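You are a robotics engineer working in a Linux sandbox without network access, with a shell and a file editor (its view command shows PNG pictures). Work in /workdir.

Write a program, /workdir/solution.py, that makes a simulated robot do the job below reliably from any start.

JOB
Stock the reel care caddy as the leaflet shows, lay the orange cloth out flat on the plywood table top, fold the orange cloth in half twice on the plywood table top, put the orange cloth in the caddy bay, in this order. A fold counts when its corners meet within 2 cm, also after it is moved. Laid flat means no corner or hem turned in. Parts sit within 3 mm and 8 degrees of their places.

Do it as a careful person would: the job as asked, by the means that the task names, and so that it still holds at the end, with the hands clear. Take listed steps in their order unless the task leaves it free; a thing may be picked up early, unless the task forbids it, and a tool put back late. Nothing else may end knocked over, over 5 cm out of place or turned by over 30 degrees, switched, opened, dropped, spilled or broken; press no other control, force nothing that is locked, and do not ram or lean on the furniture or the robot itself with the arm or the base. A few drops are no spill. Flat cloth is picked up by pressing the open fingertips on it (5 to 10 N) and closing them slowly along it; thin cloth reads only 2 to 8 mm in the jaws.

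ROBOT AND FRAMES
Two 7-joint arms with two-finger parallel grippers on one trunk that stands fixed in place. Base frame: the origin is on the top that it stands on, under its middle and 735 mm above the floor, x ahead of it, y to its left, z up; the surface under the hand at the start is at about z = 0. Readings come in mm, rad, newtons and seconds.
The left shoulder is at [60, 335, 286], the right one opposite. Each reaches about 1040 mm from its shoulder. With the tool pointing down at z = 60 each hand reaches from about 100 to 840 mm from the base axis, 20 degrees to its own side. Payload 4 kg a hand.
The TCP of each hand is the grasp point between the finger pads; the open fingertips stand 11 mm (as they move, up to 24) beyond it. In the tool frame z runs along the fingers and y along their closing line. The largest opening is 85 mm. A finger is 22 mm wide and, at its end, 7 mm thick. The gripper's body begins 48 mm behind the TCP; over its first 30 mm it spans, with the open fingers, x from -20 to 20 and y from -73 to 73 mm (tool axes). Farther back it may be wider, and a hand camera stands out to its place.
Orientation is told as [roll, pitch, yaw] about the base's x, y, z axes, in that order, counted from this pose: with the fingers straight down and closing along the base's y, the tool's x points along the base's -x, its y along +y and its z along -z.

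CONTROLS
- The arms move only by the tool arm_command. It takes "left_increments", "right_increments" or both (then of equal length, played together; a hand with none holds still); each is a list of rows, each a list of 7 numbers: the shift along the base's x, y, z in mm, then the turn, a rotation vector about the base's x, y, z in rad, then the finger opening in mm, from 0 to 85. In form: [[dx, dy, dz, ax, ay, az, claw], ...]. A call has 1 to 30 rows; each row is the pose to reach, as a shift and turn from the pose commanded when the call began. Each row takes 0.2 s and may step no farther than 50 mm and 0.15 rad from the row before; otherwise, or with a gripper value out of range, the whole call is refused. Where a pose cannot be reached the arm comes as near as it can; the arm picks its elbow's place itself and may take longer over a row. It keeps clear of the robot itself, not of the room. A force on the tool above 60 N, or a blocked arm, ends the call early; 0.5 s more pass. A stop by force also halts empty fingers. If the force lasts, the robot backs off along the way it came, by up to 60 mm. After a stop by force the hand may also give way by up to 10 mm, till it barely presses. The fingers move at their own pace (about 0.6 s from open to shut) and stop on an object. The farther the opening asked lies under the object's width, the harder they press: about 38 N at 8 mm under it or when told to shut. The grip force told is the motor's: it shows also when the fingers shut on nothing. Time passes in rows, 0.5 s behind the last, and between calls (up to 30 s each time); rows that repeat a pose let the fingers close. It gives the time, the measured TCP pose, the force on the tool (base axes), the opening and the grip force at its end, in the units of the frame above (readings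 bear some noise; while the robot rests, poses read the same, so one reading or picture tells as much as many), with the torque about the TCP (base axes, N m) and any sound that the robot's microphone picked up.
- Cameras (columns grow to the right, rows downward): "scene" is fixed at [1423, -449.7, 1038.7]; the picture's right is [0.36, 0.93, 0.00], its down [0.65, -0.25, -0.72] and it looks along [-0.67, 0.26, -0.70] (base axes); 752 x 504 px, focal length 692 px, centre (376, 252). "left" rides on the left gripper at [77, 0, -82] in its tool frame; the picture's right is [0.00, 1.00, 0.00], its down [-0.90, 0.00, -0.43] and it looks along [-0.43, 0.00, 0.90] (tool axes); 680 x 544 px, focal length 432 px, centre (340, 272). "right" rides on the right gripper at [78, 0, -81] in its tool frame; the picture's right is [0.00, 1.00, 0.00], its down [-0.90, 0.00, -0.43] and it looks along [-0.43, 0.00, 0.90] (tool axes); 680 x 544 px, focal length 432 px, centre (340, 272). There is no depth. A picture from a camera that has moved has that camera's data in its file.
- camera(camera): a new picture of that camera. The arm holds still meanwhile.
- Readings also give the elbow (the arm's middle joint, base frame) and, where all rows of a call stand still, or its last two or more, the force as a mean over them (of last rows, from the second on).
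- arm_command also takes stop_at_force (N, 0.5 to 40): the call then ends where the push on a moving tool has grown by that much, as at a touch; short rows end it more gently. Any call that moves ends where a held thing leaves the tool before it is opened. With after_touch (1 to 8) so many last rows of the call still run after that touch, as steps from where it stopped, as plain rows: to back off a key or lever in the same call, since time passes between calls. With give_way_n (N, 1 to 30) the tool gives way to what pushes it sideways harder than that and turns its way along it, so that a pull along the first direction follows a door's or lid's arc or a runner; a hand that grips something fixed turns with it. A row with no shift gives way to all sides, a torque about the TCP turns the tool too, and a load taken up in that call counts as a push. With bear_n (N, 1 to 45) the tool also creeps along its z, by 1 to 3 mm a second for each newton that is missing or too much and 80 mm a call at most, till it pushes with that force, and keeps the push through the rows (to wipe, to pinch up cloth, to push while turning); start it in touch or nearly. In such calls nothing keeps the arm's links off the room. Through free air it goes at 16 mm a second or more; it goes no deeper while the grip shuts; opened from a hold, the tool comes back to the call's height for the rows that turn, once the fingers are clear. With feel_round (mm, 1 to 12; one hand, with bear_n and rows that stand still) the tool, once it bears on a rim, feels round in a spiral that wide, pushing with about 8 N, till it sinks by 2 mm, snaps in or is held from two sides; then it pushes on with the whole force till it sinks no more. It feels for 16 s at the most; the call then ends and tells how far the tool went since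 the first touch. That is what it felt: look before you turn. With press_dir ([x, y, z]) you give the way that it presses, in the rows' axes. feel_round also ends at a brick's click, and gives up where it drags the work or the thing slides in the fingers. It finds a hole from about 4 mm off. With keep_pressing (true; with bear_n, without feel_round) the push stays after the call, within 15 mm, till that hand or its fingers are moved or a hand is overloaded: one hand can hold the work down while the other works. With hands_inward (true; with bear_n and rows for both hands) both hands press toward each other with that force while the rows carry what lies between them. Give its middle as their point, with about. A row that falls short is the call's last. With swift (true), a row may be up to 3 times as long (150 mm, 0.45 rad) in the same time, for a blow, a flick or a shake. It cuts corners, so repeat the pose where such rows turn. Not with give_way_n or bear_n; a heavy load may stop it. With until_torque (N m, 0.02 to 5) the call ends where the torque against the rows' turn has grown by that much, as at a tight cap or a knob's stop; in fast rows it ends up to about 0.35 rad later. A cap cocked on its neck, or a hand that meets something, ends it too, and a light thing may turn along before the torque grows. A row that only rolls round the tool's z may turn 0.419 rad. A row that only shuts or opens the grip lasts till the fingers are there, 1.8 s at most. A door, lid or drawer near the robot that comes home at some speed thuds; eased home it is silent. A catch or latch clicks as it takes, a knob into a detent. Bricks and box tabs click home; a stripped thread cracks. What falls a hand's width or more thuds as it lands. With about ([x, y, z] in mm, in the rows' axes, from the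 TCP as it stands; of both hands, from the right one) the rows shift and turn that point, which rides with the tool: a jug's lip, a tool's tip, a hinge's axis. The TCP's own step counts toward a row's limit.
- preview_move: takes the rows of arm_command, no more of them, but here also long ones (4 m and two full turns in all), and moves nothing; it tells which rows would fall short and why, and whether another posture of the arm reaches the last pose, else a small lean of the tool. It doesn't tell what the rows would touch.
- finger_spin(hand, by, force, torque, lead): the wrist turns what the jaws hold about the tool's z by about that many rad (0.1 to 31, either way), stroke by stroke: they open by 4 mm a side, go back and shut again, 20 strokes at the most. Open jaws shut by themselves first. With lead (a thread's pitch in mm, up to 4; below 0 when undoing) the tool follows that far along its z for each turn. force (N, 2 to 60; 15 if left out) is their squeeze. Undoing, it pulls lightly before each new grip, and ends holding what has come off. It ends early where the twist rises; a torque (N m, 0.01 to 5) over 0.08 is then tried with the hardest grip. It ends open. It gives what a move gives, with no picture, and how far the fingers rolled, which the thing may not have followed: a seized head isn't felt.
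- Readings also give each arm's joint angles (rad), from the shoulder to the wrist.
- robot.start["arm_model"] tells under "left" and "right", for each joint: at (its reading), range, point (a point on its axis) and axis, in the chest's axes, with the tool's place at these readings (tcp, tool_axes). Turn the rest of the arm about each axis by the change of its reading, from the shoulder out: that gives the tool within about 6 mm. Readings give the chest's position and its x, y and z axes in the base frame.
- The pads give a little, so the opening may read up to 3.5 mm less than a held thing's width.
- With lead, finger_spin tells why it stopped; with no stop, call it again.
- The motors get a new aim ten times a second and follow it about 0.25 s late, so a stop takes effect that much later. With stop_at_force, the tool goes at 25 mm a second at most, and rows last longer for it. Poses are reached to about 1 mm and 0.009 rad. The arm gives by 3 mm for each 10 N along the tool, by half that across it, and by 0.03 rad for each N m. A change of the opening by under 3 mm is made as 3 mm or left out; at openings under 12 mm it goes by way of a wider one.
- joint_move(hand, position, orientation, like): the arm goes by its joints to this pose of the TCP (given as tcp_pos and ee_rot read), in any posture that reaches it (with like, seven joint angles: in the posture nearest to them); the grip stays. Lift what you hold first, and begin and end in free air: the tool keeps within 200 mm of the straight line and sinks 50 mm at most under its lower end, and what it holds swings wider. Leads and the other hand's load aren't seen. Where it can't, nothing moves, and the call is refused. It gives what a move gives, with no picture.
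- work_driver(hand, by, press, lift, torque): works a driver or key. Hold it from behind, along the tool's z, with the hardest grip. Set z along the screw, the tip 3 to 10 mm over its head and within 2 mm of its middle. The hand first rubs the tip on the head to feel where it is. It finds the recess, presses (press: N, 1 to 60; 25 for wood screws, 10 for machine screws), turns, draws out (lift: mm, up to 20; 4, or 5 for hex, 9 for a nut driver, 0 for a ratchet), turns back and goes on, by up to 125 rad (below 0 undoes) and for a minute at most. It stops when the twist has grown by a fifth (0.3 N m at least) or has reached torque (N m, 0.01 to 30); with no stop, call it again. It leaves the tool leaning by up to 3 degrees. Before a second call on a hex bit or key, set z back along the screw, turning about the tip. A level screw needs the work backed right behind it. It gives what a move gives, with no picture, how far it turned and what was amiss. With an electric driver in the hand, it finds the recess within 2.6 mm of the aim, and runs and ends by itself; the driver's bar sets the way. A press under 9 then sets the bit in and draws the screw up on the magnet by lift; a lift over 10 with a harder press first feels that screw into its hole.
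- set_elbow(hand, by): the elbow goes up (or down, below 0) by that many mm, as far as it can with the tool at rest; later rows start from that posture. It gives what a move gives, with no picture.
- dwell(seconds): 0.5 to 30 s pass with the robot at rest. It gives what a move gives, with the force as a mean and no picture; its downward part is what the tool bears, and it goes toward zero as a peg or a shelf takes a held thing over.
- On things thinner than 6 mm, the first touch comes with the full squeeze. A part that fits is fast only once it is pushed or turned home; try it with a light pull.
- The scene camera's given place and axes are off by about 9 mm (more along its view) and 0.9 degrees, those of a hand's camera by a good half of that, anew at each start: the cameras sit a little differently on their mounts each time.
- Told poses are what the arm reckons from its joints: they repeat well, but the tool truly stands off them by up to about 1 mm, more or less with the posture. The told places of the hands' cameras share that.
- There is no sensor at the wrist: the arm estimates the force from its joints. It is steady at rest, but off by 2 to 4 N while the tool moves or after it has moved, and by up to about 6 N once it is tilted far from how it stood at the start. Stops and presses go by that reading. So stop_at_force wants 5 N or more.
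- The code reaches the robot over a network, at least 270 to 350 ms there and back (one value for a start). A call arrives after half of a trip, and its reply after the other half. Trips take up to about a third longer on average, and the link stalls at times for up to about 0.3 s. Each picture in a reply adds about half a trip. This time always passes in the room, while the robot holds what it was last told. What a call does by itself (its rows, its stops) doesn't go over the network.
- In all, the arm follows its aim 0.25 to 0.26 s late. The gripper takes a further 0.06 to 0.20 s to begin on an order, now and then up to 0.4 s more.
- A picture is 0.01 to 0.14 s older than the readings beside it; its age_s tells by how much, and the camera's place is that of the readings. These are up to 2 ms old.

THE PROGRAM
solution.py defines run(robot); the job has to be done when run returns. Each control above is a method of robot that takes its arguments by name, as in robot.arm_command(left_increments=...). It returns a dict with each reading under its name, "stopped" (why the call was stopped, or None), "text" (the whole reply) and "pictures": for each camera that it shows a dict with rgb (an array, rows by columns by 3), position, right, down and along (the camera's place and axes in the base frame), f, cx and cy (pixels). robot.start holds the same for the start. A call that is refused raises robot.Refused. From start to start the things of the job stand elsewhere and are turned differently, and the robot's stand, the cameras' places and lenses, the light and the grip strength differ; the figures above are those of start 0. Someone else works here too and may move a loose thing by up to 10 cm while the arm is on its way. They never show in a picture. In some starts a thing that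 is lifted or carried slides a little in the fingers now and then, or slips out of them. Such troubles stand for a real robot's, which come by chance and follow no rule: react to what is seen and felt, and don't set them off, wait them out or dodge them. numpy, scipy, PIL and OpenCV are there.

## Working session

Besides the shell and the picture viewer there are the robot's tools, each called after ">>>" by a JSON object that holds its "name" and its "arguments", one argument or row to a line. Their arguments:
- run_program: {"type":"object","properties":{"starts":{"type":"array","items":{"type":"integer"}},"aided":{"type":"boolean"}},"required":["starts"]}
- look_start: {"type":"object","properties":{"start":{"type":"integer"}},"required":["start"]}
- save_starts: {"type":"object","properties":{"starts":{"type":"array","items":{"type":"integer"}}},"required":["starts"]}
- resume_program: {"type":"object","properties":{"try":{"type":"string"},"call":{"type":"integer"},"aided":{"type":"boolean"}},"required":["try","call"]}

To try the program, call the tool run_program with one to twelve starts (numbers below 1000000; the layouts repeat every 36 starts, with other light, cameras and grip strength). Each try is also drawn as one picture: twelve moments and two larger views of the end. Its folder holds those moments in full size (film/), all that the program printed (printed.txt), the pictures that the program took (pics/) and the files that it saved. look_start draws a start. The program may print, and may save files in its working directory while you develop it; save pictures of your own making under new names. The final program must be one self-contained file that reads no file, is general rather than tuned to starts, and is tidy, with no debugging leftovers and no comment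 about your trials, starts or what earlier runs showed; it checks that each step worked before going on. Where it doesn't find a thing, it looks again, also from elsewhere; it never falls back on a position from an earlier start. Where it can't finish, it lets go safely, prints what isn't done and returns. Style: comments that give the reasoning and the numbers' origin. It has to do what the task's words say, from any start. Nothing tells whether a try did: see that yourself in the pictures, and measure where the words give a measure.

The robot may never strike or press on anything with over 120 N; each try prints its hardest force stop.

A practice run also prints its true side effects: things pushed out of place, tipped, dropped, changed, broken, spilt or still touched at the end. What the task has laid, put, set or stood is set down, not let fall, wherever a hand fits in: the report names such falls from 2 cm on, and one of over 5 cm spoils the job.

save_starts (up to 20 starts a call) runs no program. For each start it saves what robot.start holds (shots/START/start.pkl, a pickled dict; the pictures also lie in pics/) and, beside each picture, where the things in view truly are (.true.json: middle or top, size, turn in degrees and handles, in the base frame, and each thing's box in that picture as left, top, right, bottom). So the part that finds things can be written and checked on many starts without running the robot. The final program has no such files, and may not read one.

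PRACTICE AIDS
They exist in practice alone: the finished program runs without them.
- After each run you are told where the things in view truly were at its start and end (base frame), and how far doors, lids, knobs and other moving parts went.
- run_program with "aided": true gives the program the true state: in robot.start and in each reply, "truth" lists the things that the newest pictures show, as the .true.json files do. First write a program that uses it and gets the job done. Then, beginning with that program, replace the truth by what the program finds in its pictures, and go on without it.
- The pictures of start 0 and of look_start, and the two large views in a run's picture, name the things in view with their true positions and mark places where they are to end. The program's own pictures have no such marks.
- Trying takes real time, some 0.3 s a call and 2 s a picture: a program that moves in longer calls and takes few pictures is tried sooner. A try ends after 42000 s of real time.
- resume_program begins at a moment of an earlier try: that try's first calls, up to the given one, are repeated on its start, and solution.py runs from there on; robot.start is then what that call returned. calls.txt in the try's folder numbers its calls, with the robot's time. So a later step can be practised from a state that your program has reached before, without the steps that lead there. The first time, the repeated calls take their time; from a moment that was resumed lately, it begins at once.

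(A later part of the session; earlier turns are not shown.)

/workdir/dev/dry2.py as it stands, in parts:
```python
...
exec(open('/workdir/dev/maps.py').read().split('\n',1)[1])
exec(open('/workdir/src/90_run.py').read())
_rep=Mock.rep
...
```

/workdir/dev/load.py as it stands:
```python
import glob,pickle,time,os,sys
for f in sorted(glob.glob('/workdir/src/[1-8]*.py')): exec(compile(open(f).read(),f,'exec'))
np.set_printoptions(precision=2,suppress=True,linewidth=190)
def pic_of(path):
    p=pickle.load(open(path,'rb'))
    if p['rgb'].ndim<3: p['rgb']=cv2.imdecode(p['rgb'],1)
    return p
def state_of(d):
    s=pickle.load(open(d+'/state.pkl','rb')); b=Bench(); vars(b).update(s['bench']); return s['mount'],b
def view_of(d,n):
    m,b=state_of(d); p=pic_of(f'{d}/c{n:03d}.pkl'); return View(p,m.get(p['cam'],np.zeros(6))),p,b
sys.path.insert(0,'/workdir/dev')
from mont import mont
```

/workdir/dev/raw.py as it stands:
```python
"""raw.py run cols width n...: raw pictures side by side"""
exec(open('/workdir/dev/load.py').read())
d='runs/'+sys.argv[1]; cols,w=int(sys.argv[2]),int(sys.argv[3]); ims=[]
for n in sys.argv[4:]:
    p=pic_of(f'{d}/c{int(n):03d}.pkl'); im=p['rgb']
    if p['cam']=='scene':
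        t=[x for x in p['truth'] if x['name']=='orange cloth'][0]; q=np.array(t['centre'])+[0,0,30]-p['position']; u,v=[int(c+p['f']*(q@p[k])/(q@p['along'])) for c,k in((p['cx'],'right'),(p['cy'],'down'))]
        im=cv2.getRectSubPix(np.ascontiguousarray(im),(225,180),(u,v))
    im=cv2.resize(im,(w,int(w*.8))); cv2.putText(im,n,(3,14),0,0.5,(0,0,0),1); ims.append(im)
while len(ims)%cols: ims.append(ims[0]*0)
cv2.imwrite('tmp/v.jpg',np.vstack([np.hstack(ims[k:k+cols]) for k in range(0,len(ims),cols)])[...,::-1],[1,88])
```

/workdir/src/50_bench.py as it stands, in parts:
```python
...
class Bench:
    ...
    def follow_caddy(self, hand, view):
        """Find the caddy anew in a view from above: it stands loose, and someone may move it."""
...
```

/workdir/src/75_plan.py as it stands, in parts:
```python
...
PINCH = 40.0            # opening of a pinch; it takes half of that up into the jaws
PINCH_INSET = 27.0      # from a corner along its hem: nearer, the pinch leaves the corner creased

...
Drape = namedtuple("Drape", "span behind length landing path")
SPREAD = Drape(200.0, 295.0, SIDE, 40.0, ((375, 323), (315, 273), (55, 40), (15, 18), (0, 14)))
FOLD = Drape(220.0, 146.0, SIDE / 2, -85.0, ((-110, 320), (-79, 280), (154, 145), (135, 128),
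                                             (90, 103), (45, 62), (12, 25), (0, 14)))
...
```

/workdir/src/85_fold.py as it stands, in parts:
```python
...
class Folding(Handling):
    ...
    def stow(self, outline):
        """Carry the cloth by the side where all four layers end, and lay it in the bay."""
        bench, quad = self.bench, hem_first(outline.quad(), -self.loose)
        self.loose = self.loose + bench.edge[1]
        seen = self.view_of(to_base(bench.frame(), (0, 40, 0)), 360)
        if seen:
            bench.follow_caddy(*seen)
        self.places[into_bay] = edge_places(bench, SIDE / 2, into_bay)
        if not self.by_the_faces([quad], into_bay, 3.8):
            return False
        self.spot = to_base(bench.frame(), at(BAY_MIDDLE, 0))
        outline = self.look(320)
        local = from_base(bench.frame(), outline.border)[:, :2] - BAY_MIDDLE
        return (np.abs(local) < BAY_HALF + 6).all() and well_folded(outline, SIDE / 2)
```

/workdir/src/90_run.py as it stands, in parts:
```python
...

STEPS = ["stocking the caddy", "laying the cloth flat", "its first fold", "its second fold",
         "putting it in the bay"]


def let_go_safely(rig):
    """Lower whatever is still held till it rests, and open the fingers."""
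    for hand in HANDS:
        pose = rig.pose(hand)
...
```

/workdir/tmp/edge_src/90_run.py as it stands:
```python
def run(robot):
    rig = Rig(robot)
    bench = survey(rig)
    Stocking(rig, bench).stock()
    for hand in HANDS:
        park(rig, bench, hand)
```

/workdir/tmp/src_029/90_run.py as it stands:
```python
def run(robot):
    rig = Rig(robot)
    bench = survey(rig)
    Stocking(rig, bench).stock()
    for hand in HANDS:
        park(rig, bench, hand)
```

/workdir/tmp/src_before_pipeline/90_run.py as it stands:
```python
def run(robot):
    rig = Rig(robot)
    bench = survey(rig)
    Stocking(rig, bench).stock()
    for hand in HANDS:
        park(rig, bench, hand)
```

```bash
cd /workdir; sed -n '/#110 picture/,/#141/p' runs/045_start6/log.txt | cut -c1-420; python3 dev/raw.py 045_start6 3 520 114 123 124 130 132 140
```

```text
  #110 picture right
  #111 416s/760r   | l [380.1 400.3 450.3] F[-1 -1  2] w85.2 g0 q3,5,6,7 [ 0.2 -0.   1.7  0.2] ez706 | r [ 669.3 -129.8  418.2] F[2 0 0] w85.2 g0 q3,5,6,7 [-0.1  0.1  1.5 -0. ] ez628
  #112 picture right
  #113 418s/768r   | l [380.4 399.2 448.9] F[ 0 -1  2] w85.2 g0 q3,5,6,7 [ 0.2 -0.   1.7  0.2] ez706 | r [ 631.9 -122.4  497.2] F[0 1 1] w85.2 g0 q3,5,6,7 [-0.1  0.1  1.7 -0. ] ez643
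  #114 picture right
EV {"kind": "look", "n": 114, "t": 418, "area": 0.997315296566077, "whole": false, "quad": [[612.95, 87.86], [615.38, -218.88], [923.61, -230.29], [922.61, 80.2]], "own": [[920.0, -227.0, 11.0], [920.0, 80.0, 10.0], [606.0, 85.0, 1.0], [623.0, -225.0, 1.0]], "open": 0.96, "top": 15.0}
  #115 424s/782r   | l [898.3  53.1  94.4] F[ 0 -1  2] w39.6 g0 q3,5,6,7 [ 0.3  0.2  0.6 -0.6] ez430 | r [ 903.4 -203.    94.3] F[0 1 1] w40.5 g0 q3,5,6,7 [ 0.1  0.1  0.6 -0.2] ez458
  #116 426s/785r   | l [900.1  53.3  47.1] F[0 0 2] w39.6 g0 q3,5,6,7 [ 0.3  0.2  0.5 -0.6] ez401 | r [ 902.9 -203.3   47.8] F[0 2 1] w40.5 g0 q3,5,6,7 [ 0.1  0.1  0.5 -0.3] ez436
  #117 427s/791r   | l [899.5  52.9  30. ] F[1 0 2] w39.6 g0 q3,5,6,7 [ 0.3  0.2  0.5 -0.6] ez391 | r [ 903.9 -203.3   30.5] F[2 2 1] w40.5 g0 q3,5,6,7 [ 0.1  0.1  0.5 -0.3] ez424
  #118 431s/820r  {'bear_n': 8, 'press_dir': [0, 0, -1]} | l [901.4  33.7  25.2] F[-1  1  8] w2.7 g6 q3,5,6,7 [ 0.3  0.1  0.5 -0.7] ez375 | r [ 906.7 -185.    27.9] F[ 2 -1  8] w6.0 g10 q3,5,6,7 [ 0.1  0.1  0.5 -0.3] ez417
  #119 433s/835r   | l [899.8  33.2  30.6] F[0 0 1] w2.7 g6 q3,5,6,7 [ 0.3  0.1  0.5 -0.7] ez380 | r [ 904.  -183.5   32.2] F[1 0 3] w2.1 g24 q3,5,6,7 [ 0.1  0.1  0.5 -0.3] ez419
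NOTE pinch True [2.7, 2.1] [[899.58, 53.12, 24.65, 0.0, 0.73, 0.0, 40.0], [903.31, -203.35, 25.27, 0.0, 0.61, 0.0, 40.0]]
  #120 439s/883r   | l [886.1  39.2 341.7] F[1 0 2] w2.7 g6 q3,5,6,7 [ 0.3  0.2  0.8 -0.5] ez535 | r [ 889.4 -179.2  342.6] F[2 2 0] w2.1 g24 q3,5,6,7 [ 0.1  0.1  1.  -0.3] ez547
  #121 440s/898r dwell {'seconds': 0.5}
  #122 446s/963r   | l [689.9  39.7 125.8] F[0 0 2] w2.7 g6 q3,5,6,7 [ 0.5  0.3  0.1 -0.9] ez567 | r [ 692.8 -179.5  127. ] F[1 1 0] w2.1 g24 q3,5,6,7 [ 0.3  0.2  0.2 -0.6] ez608
  #123 picture left
  #124 picture right
EV {"kind": "landed", "n": 124, "t": 446, "hem": [798.85, -50.72, -3.11], "lane": [790.0, -70.0, -3.141592653589793], "w": [2.7, 2.1], "own": [[705.0, -181.0, 95.0], [710.0, 55.0, 92.0], [798.0, 103.0, 2.0], [803.0, -207.0, 1.0]], "open": 0.55, "top": 115.0}
  #125 450s/1013r   | l [769.6  56.   36.9] F[-1  0  3] w2.7 g6 q3,5,6,7 [ 0.5  0.2  0.2 -0.9] ez476 | r [ 789.6 -161.    38.2] F[1 1 1] w2.1 g24 q3,5,6,7 [ 0.1  0.2  0.2 -0.5] ez514
  #126 451s/1027r   | l [769.4  55.8  29.4] F[ 0 -1  2] w2.7 g6 q3,5,6,7 [ 0.5  0.2  0.1 -0.9] ez471 | r [ 790.6 -160.7   32.6] F[0 1 4] w2.1 g24 q3,5,6,7 [ 0.1  0.2  0.2 -0.5] ez510
  #127 455s/1071r  {'bear_n': 5, 'press_dir': [0, 0, -1]} | l [768.2  80.4  24.5] F[-2 -1  6] w48.3 g0 q3,5,6,7 [ 0.5  0.2  0.1 -0.9] ez475 | r [ 792.  -184.1   26.1] F[0 3 4] w48.9 g1 q3,5,6,7 [ 0.1  0.2  0.1 -0.4] ez509
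  #128 458s/1087r   | l [767.5  80.1 123. ] F[ 1 -2  2] w48.3 g0 q3,5,6,7 [ 0.5  0.2  0.3 -0.8] ez542 | r [ 791.7 -184.9  122.4] F[1 3 0] w48.0 g0 q3,5,6,7 [ 0.   0.2  0.3 -0.4] ez563
  #129 462s/1097r   | l [380.2 399.7 450.6] F[0 0 0] w85.2 g0 q3,5,6,7 [ 0.3 -0.   1.7  0.2] ez706 | r [637.6 -89.2 259.8] F[1 0 0] w85.2 g0 q3,5,6,7 [-0.2  0.2  1.  -0.1] ez636
  #130 picture right
  #131 466s/1107r   | l [380.1 400.9 449.1] F[0 0 0] w85.2 g0 q3,5,6,7 [ 0.3 -0.   1.7  0.2] ez706 | r [605.2 -94.6 497.4] F[2 0 1] w85.2 g0 q3,5,6,7 [-0.2  0.1  1.7 -0. ] ez645
  #132 picture right
EV {"kind": "look", "n": 132, "t": 466, "area": 0.5047554630593132, "whole": true, "quad": [[634.61, 110.7], [656.81, -205.98], [802.97, -197.78], [792.65, 118.29]], "own": [[797.0, -160.0, 3.0], [786.0, 114.0, 6.0], [795.0, 117.0, 1.0], [802.0, -199.0, 1.0]], "open": 0.5, "top": 21.0}
EV {"kind": "folded", "n": 132, "t": 466, "ok": true, "L": 310.0, "excess": [7.46, -8.61, 6.23, 3.22, -0.07], "area": 0.5047554630593132, "own": [[797.0, -160.0, 3.0], [786.0, 114.0, 6.0], [795.0, 117.0, 1.0], [802.0, -199.0, 1.0]], "open": 0.5, "top": 21.0}
EV {"kind": "fold1", "n": 132, "t": 466, "ok": true}
  #133 470s/1118r   | l [380.3 399.9 450.5] F[ 0  0 -1] w85.2 g0 q3,5,6,7 [ 0.3 -0.   1.7  0.2] ez706 | r [ 726.1 -132.6   88.6] F[0 2 0] w69.9 g0 q3,5,6,7 [-0.2  0.2  1.4  0.2] ez453
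  #134 471s/1121r   | r [ 726.7 -132.2   40.6] F[0 1 2] w69.9 g0 q3,5,6,7 [-0.2  0.2  1.3  0.2] ez434
  #135 473s/1127r   | r [ 726.3 -131.8   23.8] F[1 1 2] w69.9 g0 q3,5,6,7 [-0.2  0.2  1.3  0.2] ez425
  #136 478s/1154r  {'bear_n': 5, 'press_dir': [0, 0, -1]} | r [ 699.8 -252.8   18.6] F[1 1 4] w70.5 g1 q3,5,6,7 [-0.2  0.2  1.1  0.3] ez480
  #137 480s/1175r  {'bear_n': 5, 'press_dir': [0, 0, -1]} | r [ 693.9 -356.    18.4] F[0 2 4] w70.8 g1 q3,5,6,7 [-0.2  0.2  1.   0.4] ez488
  #138 482s/1184r   | r [ 692.7 -357.2   86.6] F[-1  1  0] w69.9 g0 q3,5,6,7 [-0.2  0.2  1.2  0.5] ez520
NOTE slid ([[616.0, -426.0], [771.0, -426.0], [771.0, -116.0], [616.0, -116.0]], np.float64(-0.05))
  #139 485s/1190r   | l [380.3 399.8 450.4] F[ 0  0 -1] w85.2 g0 q3,5,6,7 [ 0.3 -0.   1.7  0.2] ez706 | r [ 605.1 -279.7  258.8] F[1 0 0] w85.2 g0 q3,5,6,7 [-0.2  0.1  0.9 -0.1] ez671
  #140 picture right
EV {"kind": "look", "n": 140, "t": 485, "area": 0.4996357960457856, "whole": true, "quad": [[616.34, -426.83], [766.07, -419.14], [775.15, -112.06], [618.96, -107.01]], "own": [[766.0, -400.0, 3.0], [769.0, -115.0, 6.0], [777.0, -112.0, 1.0], [765.0, -427.0, -5.0]], "open": 0.51, "top": 21.0}
NOTE edge (array([23.9 , 16.07]), 'right', array([ 695.45, -431.21,    6.66,   -0.32,    0.53,    1.27,   50.  ]), array([ 701.41, -111.99,   30.16,    0.12,    0.38,   -0.67,    0.  ])) (array([ 818.71, -403.12,    0.  ]), array([ 0.,  1., -0.]))
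  #141 488s/1199r   | l [379.6 399.7 449.7] F[1 0 1] w85.2 g0 q3,5,6,7 [ 0.3 -0.   1.7  0.2] ez706 | r [ 694.8 -460.5  149. ] F[0 0 1] w50.1 g0 q3,5,6,7 [-0.4 -0.4  0.9  0.5] ez549
```

View /workdir/tmp/v.jpg

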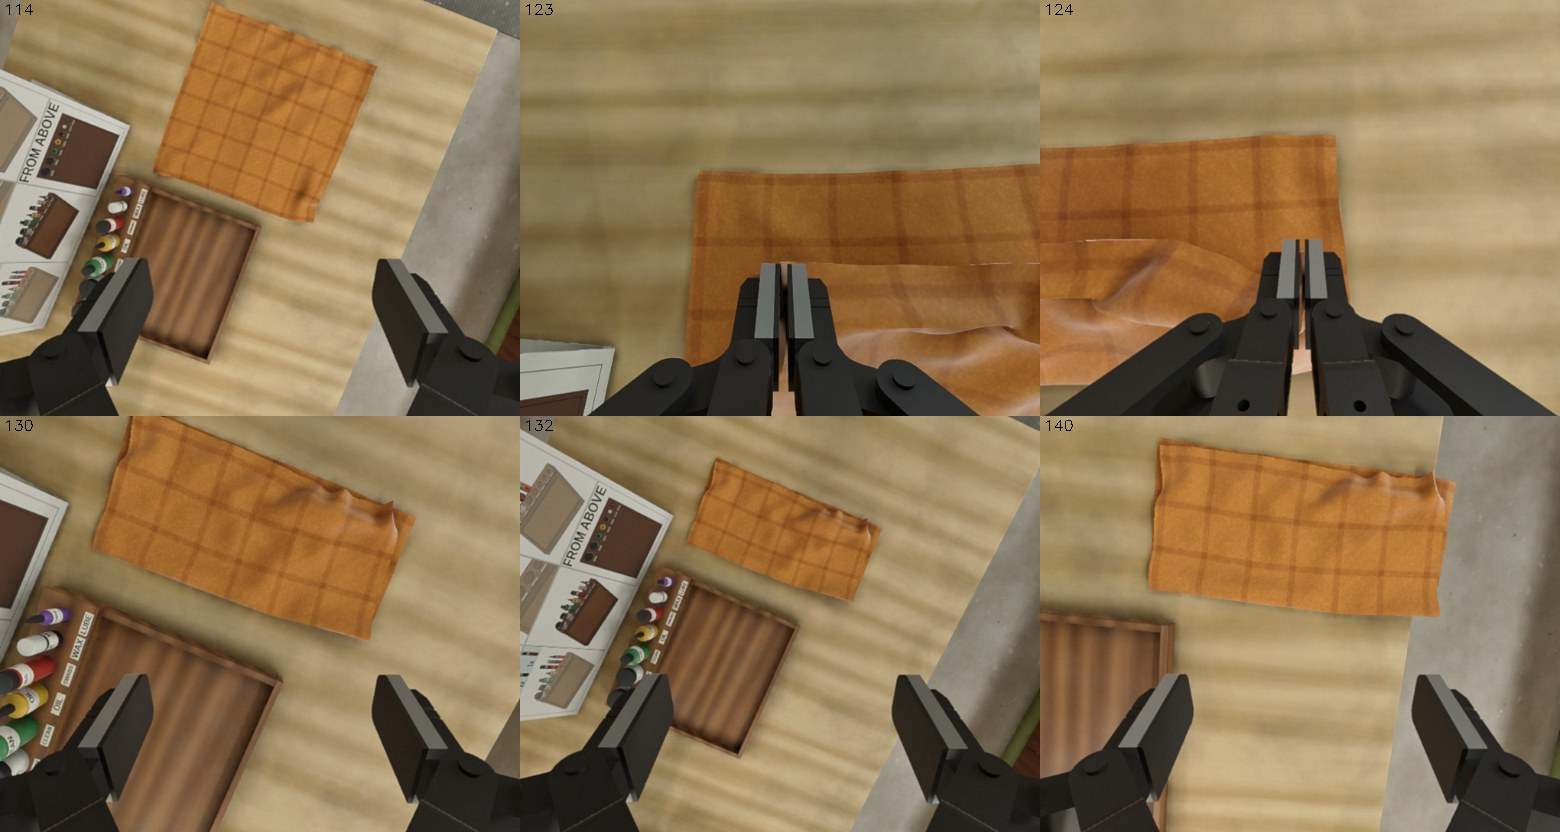

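```bash
cd /workdir; cat src/77_edge.py; grep -n "def follow_caddy" -A22 src/50_bench.py
```

```text
# -------------------------------------------- planning to take folded cloth by its faces

# A pinch from above shifts folded layers against each other by 10 mm and more. So folded cloth
# is slid till a hem juts over the table's edge, and is taken there between the flat pads.
# Its four corners are listed counterclockwise, beginning with the two of that hem.
JUT = 23.0              # two layers stand out this far without drooping much
PRESS_BACK = 70.0       # the fingertips slide it from there: more cloth before them would buckle

# A hand on a hem: how far its fingers are turned off square, and the side that its camera is on.
Clamp = namedtuple("Clamp", "hand yaw side")


def axis_of(quad):
    """The way from the hem into the cloth."""
    return unit(at(quad[2] + quad[3] - quad[0] - quad[1], 0))


def length_of(quad):
    return dist(quad[:2].mean(0), quad[2:].mean(0))


def hem_first(quad, axis):
    return max(each_hem(quad), key=lambda rolled: axis_of(rolled) @ axis)


def slide_ways(quad, target):
    """(cost, points, headings) of curves for the pressed spot. Cloth that is pulled near one end
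    swings in behind like a trailer; what it must be turned beyond that may wrinkle it."""
    axes = axis_of(quad), axis_of(target)
    start, end = (at(q[:2].mean(0), 0) + axis * PRESS_BACK for q, axis in zip((quad, target), axes))
    length, span, angle = length_of(quad), dist(start, end), heading(axes[0])
    arm, limp = length / 2 - PRESS_BACK, 2 * (length / SIDE) ** 3
    swing = arm / (arm ** 2 + (length ** 2 + dist(*quad[:2]) ** 2) / 12)   # rad for each mm aside
    t = np.linspace(0, 1, 3 + int(max(span / 16, abs(wrap(heading(axes[1]) - angle)) / 0.08)))[:, None]
    for lead, tail in itertools.product((0, 0.35, 0.7), repeat=2):
        points = ((1 - t) ** 3 * start + 3 * (1 - t) ** 2 * t * (start - axes[0] * lead * span)
                  + 3 * (1 - t) * t ** 2 * (end + axes[1] * tail * span) + t ** 3 * end)
        angles, cost = [angle], 0.0
        for x, y, _ in np.diff(points, axis=0):
            c, s = np.cos(angles[-1]), np.sin(angles[-1])
            angles.append(angles[-1] - swing * (c * y - s * x))
            cost += np.hypot(x, y) / 500 + limp * max(c * x + s * y, 0) / 60   # pushing wrinkles it too
        forced = wrap(heading(axes[1]) - angles[-1])
        for first, last in ((0, 1), (0, 0.55), (0.3, 0.7)):
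            yield (cost + abs(forced) * (limp + 0.05 / (last - first)), points,
                   angles + forced * np.clip((t[:, 0] - first) / (last - first), 0, 1))


def free_slides(bench, jobs):
    """Of all ways for these (cost, quad, target), those that keep clear: (cost, target, stations)."""
    for cost, quad, target, points, angles in cheapest(
            (cost + extra, quad, target, points, angles) for cost, quad, target in jobs
            for extra, points, angles in slide_ways(quad, target)):
        border = from_base([*points[0, :2], angles[0]], border_of(quad, 8))
        swept = np.array([to_base([*p[:2], angle], border) for p, angle in zip(points, angles)])
        room, jut = bench.sliding_room(swept).min(1), bench.overhang(swept).max(1)
        if room.min() > min(room[0] - 3, 5) and jut.max() < max(jut[0], JUT) + 12:
            yield cost, target, list(zip(points, angles))


def pressing(bench, hand, stations, turned):
    """Poses with both fingertips on the cloth at each station, or None."""
    poses = []
    for point, angle in stations:
        way = toward(angle + turned)
        way *= np.sign(way @ outward(hand, point))
        lean = least_lean(hand, at(point, 30), way)
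        poses.append(touching(at(point, 2), angle + turned, way * min(lean, 1), 70))
        if lean > 0.75 or not workable(bench, {hand: poses[-1]}):
            return None
    return poses


def slide_plan(bench, jobs):
    """(hand, poses, target) for the best of these (cost, quad, target), or None."""
    for _, target, stations in itertools.islice(free_slides(bench, jobs), 40):
        plans = []
        for hand, turned in itertools.product(HANDS, np.radians(np.arange(0, 360, 30))):
            poses = pressing(bench, hand, stations, turned)
            if poses:
                plans.append((max(np.hypot(*pose[4:6]) + 0.05 * twist(hand, pose) ** 2 for pose in poses)
                              + 0.1 * abs(np.sin(turned)), hand, poses))
        if plans:
            return *cheapest(plans)[0][1:], target
    return None


def clamping(clamp, tip, axis, path, opening=0.0):
    """Poses for each (along the axis, up, degrees) of the path, with the fingertips that far from
    the tip, and the fingers pitched down by that much about the hem."""
    z = turn(clamp.yaw) @ axis
    x = np.cross(z, UP) * clamp.side
    poses = []
    for along, up, degrees in path:
        R = cv2.Rodrigues(np.cross(UP, axis) * np.radians(degrees))[0] @ np.column_stack([x, np.cross(z, x), z])
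        poses.append(pose_of(tip + axis * along + UP * up - 24 * R[:, 2], R, opening))
    return poses


def taking(clamp, tip, axis):
    """From above, round the hem and onto it; 12 degrees keep the lower finger off the table."""
    return clamping(clamp, tip, axis, ((-40, 130, 60), (-45, 60, 25), (-35, 2, 12), (0, 2, 12)), 50)


def folding_over(bench, clamp, tip, axis, depth, length, _):
    """(cost, poses that lay the held hem on the far one, poses that let go). The arch is so low
    that the cloth hangs slack, and what lies on the table stays there."""
    end = length - 2 * depth
    return [(0, clamping(clamp, tip, axis, (
        (8, 25, 45), (30, 52, 80), (70, 75, 90), (130, 85, 90), (190, 75, 90), (end - 40, 52, 92),
        (end - 18, 26, 108), (end - 3, 13, 130))), clamping(clamp, tip + axis * end, axis, (
            (-1, 14, 130), (-1, 14, 130), (35, 14, 130), (45, 80, 110)), 12))]


def into_bay(bench, clamp, tip, axis, depth, length, aside):
    """The same for hanging the cloth and laying it along the bay. It lands 20 mm inside one wall
    and is dragged 40 mm, which pulls it straight. Close to its shoulder the hand must slant."""
    caddy, hang = bench.frame(), length - depth
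    for (steep, pitch), way in itertools.product(((90, 55), (90, 68), (70, 55), (55, 55), (45, 50)), (-1, 1)):
        trail = toward(caddy[2]) * way
        middle = to_base(caddy, at(BAY_MIDDLE, BAY_Z)) + np.cross(trail, UP) * aside
        end = middle + trail * (BAY_HALF[0] - 60 - hang)
        near = middle + trail * np.clip((tip - middle) @ trail, -110, 110)   # round the arm's foot
        lift = clamping(clamp, tip, axis, ((8, 30, 45), (35, 90, 80), (70, hang + 70, 90)))
        over = clamping(clamp, near, unit(axis + trail), ((0, hang + 62, max(steep, 70)),))
        bend = (90 - steep) / 3   # from slanting fingers it hangs that far before them
        down = clamping(clamp, end, trail, (
            (hang + 50 - bend, hang + 55, steep), (hang + 48 - bend, hang + 15, steep),
            (hang + 10 - bend, hang - 25, steep), (70, 65, steep - (steep - pitch) / 7),
            (25, 28, (steep + pitch) / 2), (0, 11, pitch)))
        leave = clamping(clamp, end, trail, ((-1, 12, pitch), (-1, 12, pitch), (-28, 18, pitch + 7),
                                             (-32, 90, min(steep, 75))), 16)
        yield (pitch - steep + 35) / 60 + 0.03 * twist(clamp.hand, down[0]) ** 2, lift + over + down, leave


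def clamp_plan(bench, quad, aside, then):
    """(cost, hand, poses to take the hem, to lay it, to let go) or None. The hand takes it that
    far to the right of its middle; then is folding_over or into_bay."""
    axis, hem, plans = axis_of(quad), at(quad[:2].mean(0), 0), []
    for yaw, hand, side in itertools.product(np.radians([0, -7, 7, -14, 14, -21, 21, -28, 28, -35, 35]), HANDS, (-1, 1)):
        if 3 * yaw ** 2 > least_cost(plans, np.inf):
            break
        # The pad is 22 mm wide; its nearer corner stays 2.5 mm off the table.
        clamp, tip = Clamp(hand, yaw, side), hem + np.cross(axis, UP) * aside
        depth = (bench.overhang(tip) - 2.5 - 11 * abs(np.sin(yaw))) / (axis @ bench.edge[1])
        take = taking(clamp, tip + axis * depth, axis)
        if all(can_take(hand, pose) for pose in take):
            for cost, lay, leave in then(bench, clamp, tip + axis * depth, axis, depth, length_of(quad), aside):
                knots = unwound(hand, take + lay + leave)
                # Bench.clearance takes the bay as filled to the brim.
                if all(workable(bench, {hand: changed(pose, z=max(pose[2], 70))}, 4)
                       for pose in [*knots, *(knots[1:] + knots[:-1]) / 2]):
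                    plans.append((cost + 3 * yaw ** 2 + 0.03 * twist(hand, take[-1]) ** 2
                                  + 4 * max(wrist_bend(hand, take[-2]) - 1.75, 0), hand, take, lay, leave))
                    break
    return cheapest(plans)[0] if plans else None


def edge_places(bench, length, then):
    """(cost, quad) of places at the edge where cloth of that length can be taken, and 20 mm to
    either side of which it can too."""
    middle, inward = bench.edge
    quads = [rectangle(middle + np.cross(inward, UP) * along - inward * JUT, inward, length, SIDE / 2)
             for along in np.arange(-700, 701, 20)]
    costs = np.array([(bench.sliding_room(border_of(quad, 10)).min() > -10
                       and clamp_plan(bench, quad, 0, then) or [np.inf])[0] for quad in quads])
    return [(cost, quad) for cost, quad in zip(maximum_filter1d(costs, 3), quads) if cost < np.inf]


def at_the_edge(bench, places, jut):
    """The places, moved to where the edge was last seen."""
    inward = bench.edge[1]
    hems = [(cost, at(quad[:2].mean(0), 0), length_of(quad)) for cost, quad in places]
    return [(cost, rectangle(hem + inward * (bench.overhang(hem) - jut), inward, length, SIDE / 2))
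            for cost, hem, length in hems]


152:    def follow_caddy(self, hand, view):
153-        """Find the caddy anew in a view from above: it stands loose, and someone may move it."""
154-        for half, spread in ((180, 0.05), (300, 0.6)):
155-            share, pose, _ = refind_rack(view, self.caddy[hand], half, spread)
156-            if share > 0.4:
157-                self.shift_caddy(hand, pose)
158-                self.map_room()
159-                return True
160-        return False
161-
162-    def room_at(self, points):
163-        """How far these points lie inside the free top; below zero outside it."""
164-        index = (np.asarray(points)[..., 1::-1] - self.cells[0, 0, 1::-1]) / CELL
165-        room = map_coordinates(self.room, index.reshape(-1, 2).T, order=1, mode="nearest")
166-        return room.reshape(index.shape[:-1])
167-
168-    def cloth_room(self, points):
169-        """The same for the cloth, which also keeps off the robot's feet."""
170-        feet = [np.linalg.norm((points - foot)[..., :2], axis=-1) for foot in SHOULDER.values()]
171-        return np.minimum.reduce([self.room_at(points), points[..., 0] - 120, *np.subtract(feet, 130)])
172-
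173-    def sliding_room(self, points):
174-        """The same for cloth that may jut over the front edge."""
```

```bash
cd /workdir; python3 - <<'E'
import re
def sub(f,a,b):
    s=open(f).read(); assert a in s,(f,a); open(f,'w').write(s.replace(a,b))
sub('src/75_plan.py','PINCH_INSET = 27.0      # from a corner along its hem: nearer, the pinch leaves the corner creased','PINCH_INSET = 31.0      # from a corner along its hem: nearer, the outer finger curls the corner under')
sub('src/75_plan.py','FOLD = Drape(220.0','FOLD = Drape(210.0')
sub('src/50_bench.py','def follow_caddy(self, hand, view):','def follow_caddy(self, hand, view, least=0.4):')
sub('src/50_bench.py','            if share > 0.4:\n                self.shift_caddy','            if share > least:\n                self.shift_caddy')
sub('src/85_fold.py','bench.follow_caddy(*seen)','bench.follow_caddy(*seen, 0.24)   # the containers hide much of the rack now')
sub('src/90_run.py','''

STEPS = ["stocking the caddy", "laying the cloth flat", "its first fold", "its second fold",
         "putting it in the bay"]
''','')
sub('src/90_run.py','''the job

''','''the job

STEPS = ["stocking the caddy", "laying the cloth flat", "its first fold", "its second fold",
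         "putting it in the bay"]


''')
E
cat src/90_run.py | head -30; cat dev/build.sh; timeout 500 python3 dev/dry2.py 9 2>&1 | tail -12; dev/build.sh dev/x8.py
```

```text
# ----------------------------------------------------------------------------- the job

STEPS = ["stocking the caddy", "laying the cloth flat", "its first fold", "its second fold",
         "putting it in the bay"]


def put_cloth_away(rig, bench, steps):
    """Spread, fold and stow the cloth; a step that fails its check is begun again from flat."""
    bench.map_room()
    spreading, folding = Spreading(rig, bench), Folding(rig, bench)
    for attempt in itertools.count():
        steps[:] = STEPS[1:]
        done = spreading.flatten(attempt % 3 == 2)   # it may lie flat where it can't be folded
        for step in (folding.first_fold, folding.second_fold, folding.stow):
            del steps[0]
            folding.spot = done.centre
            done = step(done)
            if not done:
                break
        else:
            steps.clear()
            return
        spreading.spot = folding.spot


def let_go_safely(rig):
    """Lower whatever is still held till it rests, and open the fingers."""
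    for hand in HANDS:
        pose = rig.pose(hand)
        if rig.read[hand + "_grip_force"] > 8 and rig.width(hand) > 1.1:
#!/bin/bash
# build.sh [dev experiment file]: without 'final', the dev harness is appended
cd /workdir
if [ "$1" == final ]; then cat src/*.py > solution.py; else cat src/*.py dev/hook.py $@ > solution.py; fi
python3 -c "import solution" && rm -rf __pycache__ && wc -l solution.py
Traceback (most recent call last):
  File "/workdir/dev/dry2.py", line 68, in <module>
    d='runs/009_start'+s; mount,b=state_of(d); b.edge=None; print('==',s,b.frame())
                                  ~~~~~~~~^^^
  File "<string>", line 9, in state_of
FileNotFoundError: [Errno 2] No such file or directory: 'runs/009_start9/state.pkl'
2548 solution.py
```

```bash
cd /workdir; ls -d runs/009*; timeout 500 python3 dev/dry2.py 6 2>&1 | tail -12
```

```text
runs/009_start0
runs/009_start1
runs/009_start15
runs/009_start2
runs/009_start24
runs/009_start3
runs/009_start31
runs/009_start33
runs/009_start4
runs/009_start5
runs/009_start6
runs/009_start7
  fold lane Lane(middle=array([790., -70.,   0.]), heading=np.float64(-1.5707963267948966), trail=array([-1., -0.,  0.]))
  first_fold cpu 1.0 sim 40 
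  slide right 15 lean 0.00
  slid to [ 684.63 -271.19    0.  ] turn -0.03
  clamp right take [ 680.74 -431.18    6.66   -0.34    0.56    1.26   50.  ] end [ 693.75 -121.88   30.16    0.09    0.37   -0.68    0.  ] loose [ 1. -0.  0.]
  second_fold cpu 0.3 sim 43 
  edge_places cpu 0.5 sim 0 
  slide right 22 lean 0.00
  slid to [ 684.48 -348.69    0.  ] turn -1.53
  clamp right take [ 685.51 -430.68    6.84   -0.27    0.43    1.3    50.  ] end [520.91 -21.69  38.08   1.49  -0.6    0.26   0.  ] loose [ 1.04 -0.96  0.  ]
  stow cpu 0.8 sim 59 
steps left [] clock 204 calls 62
```

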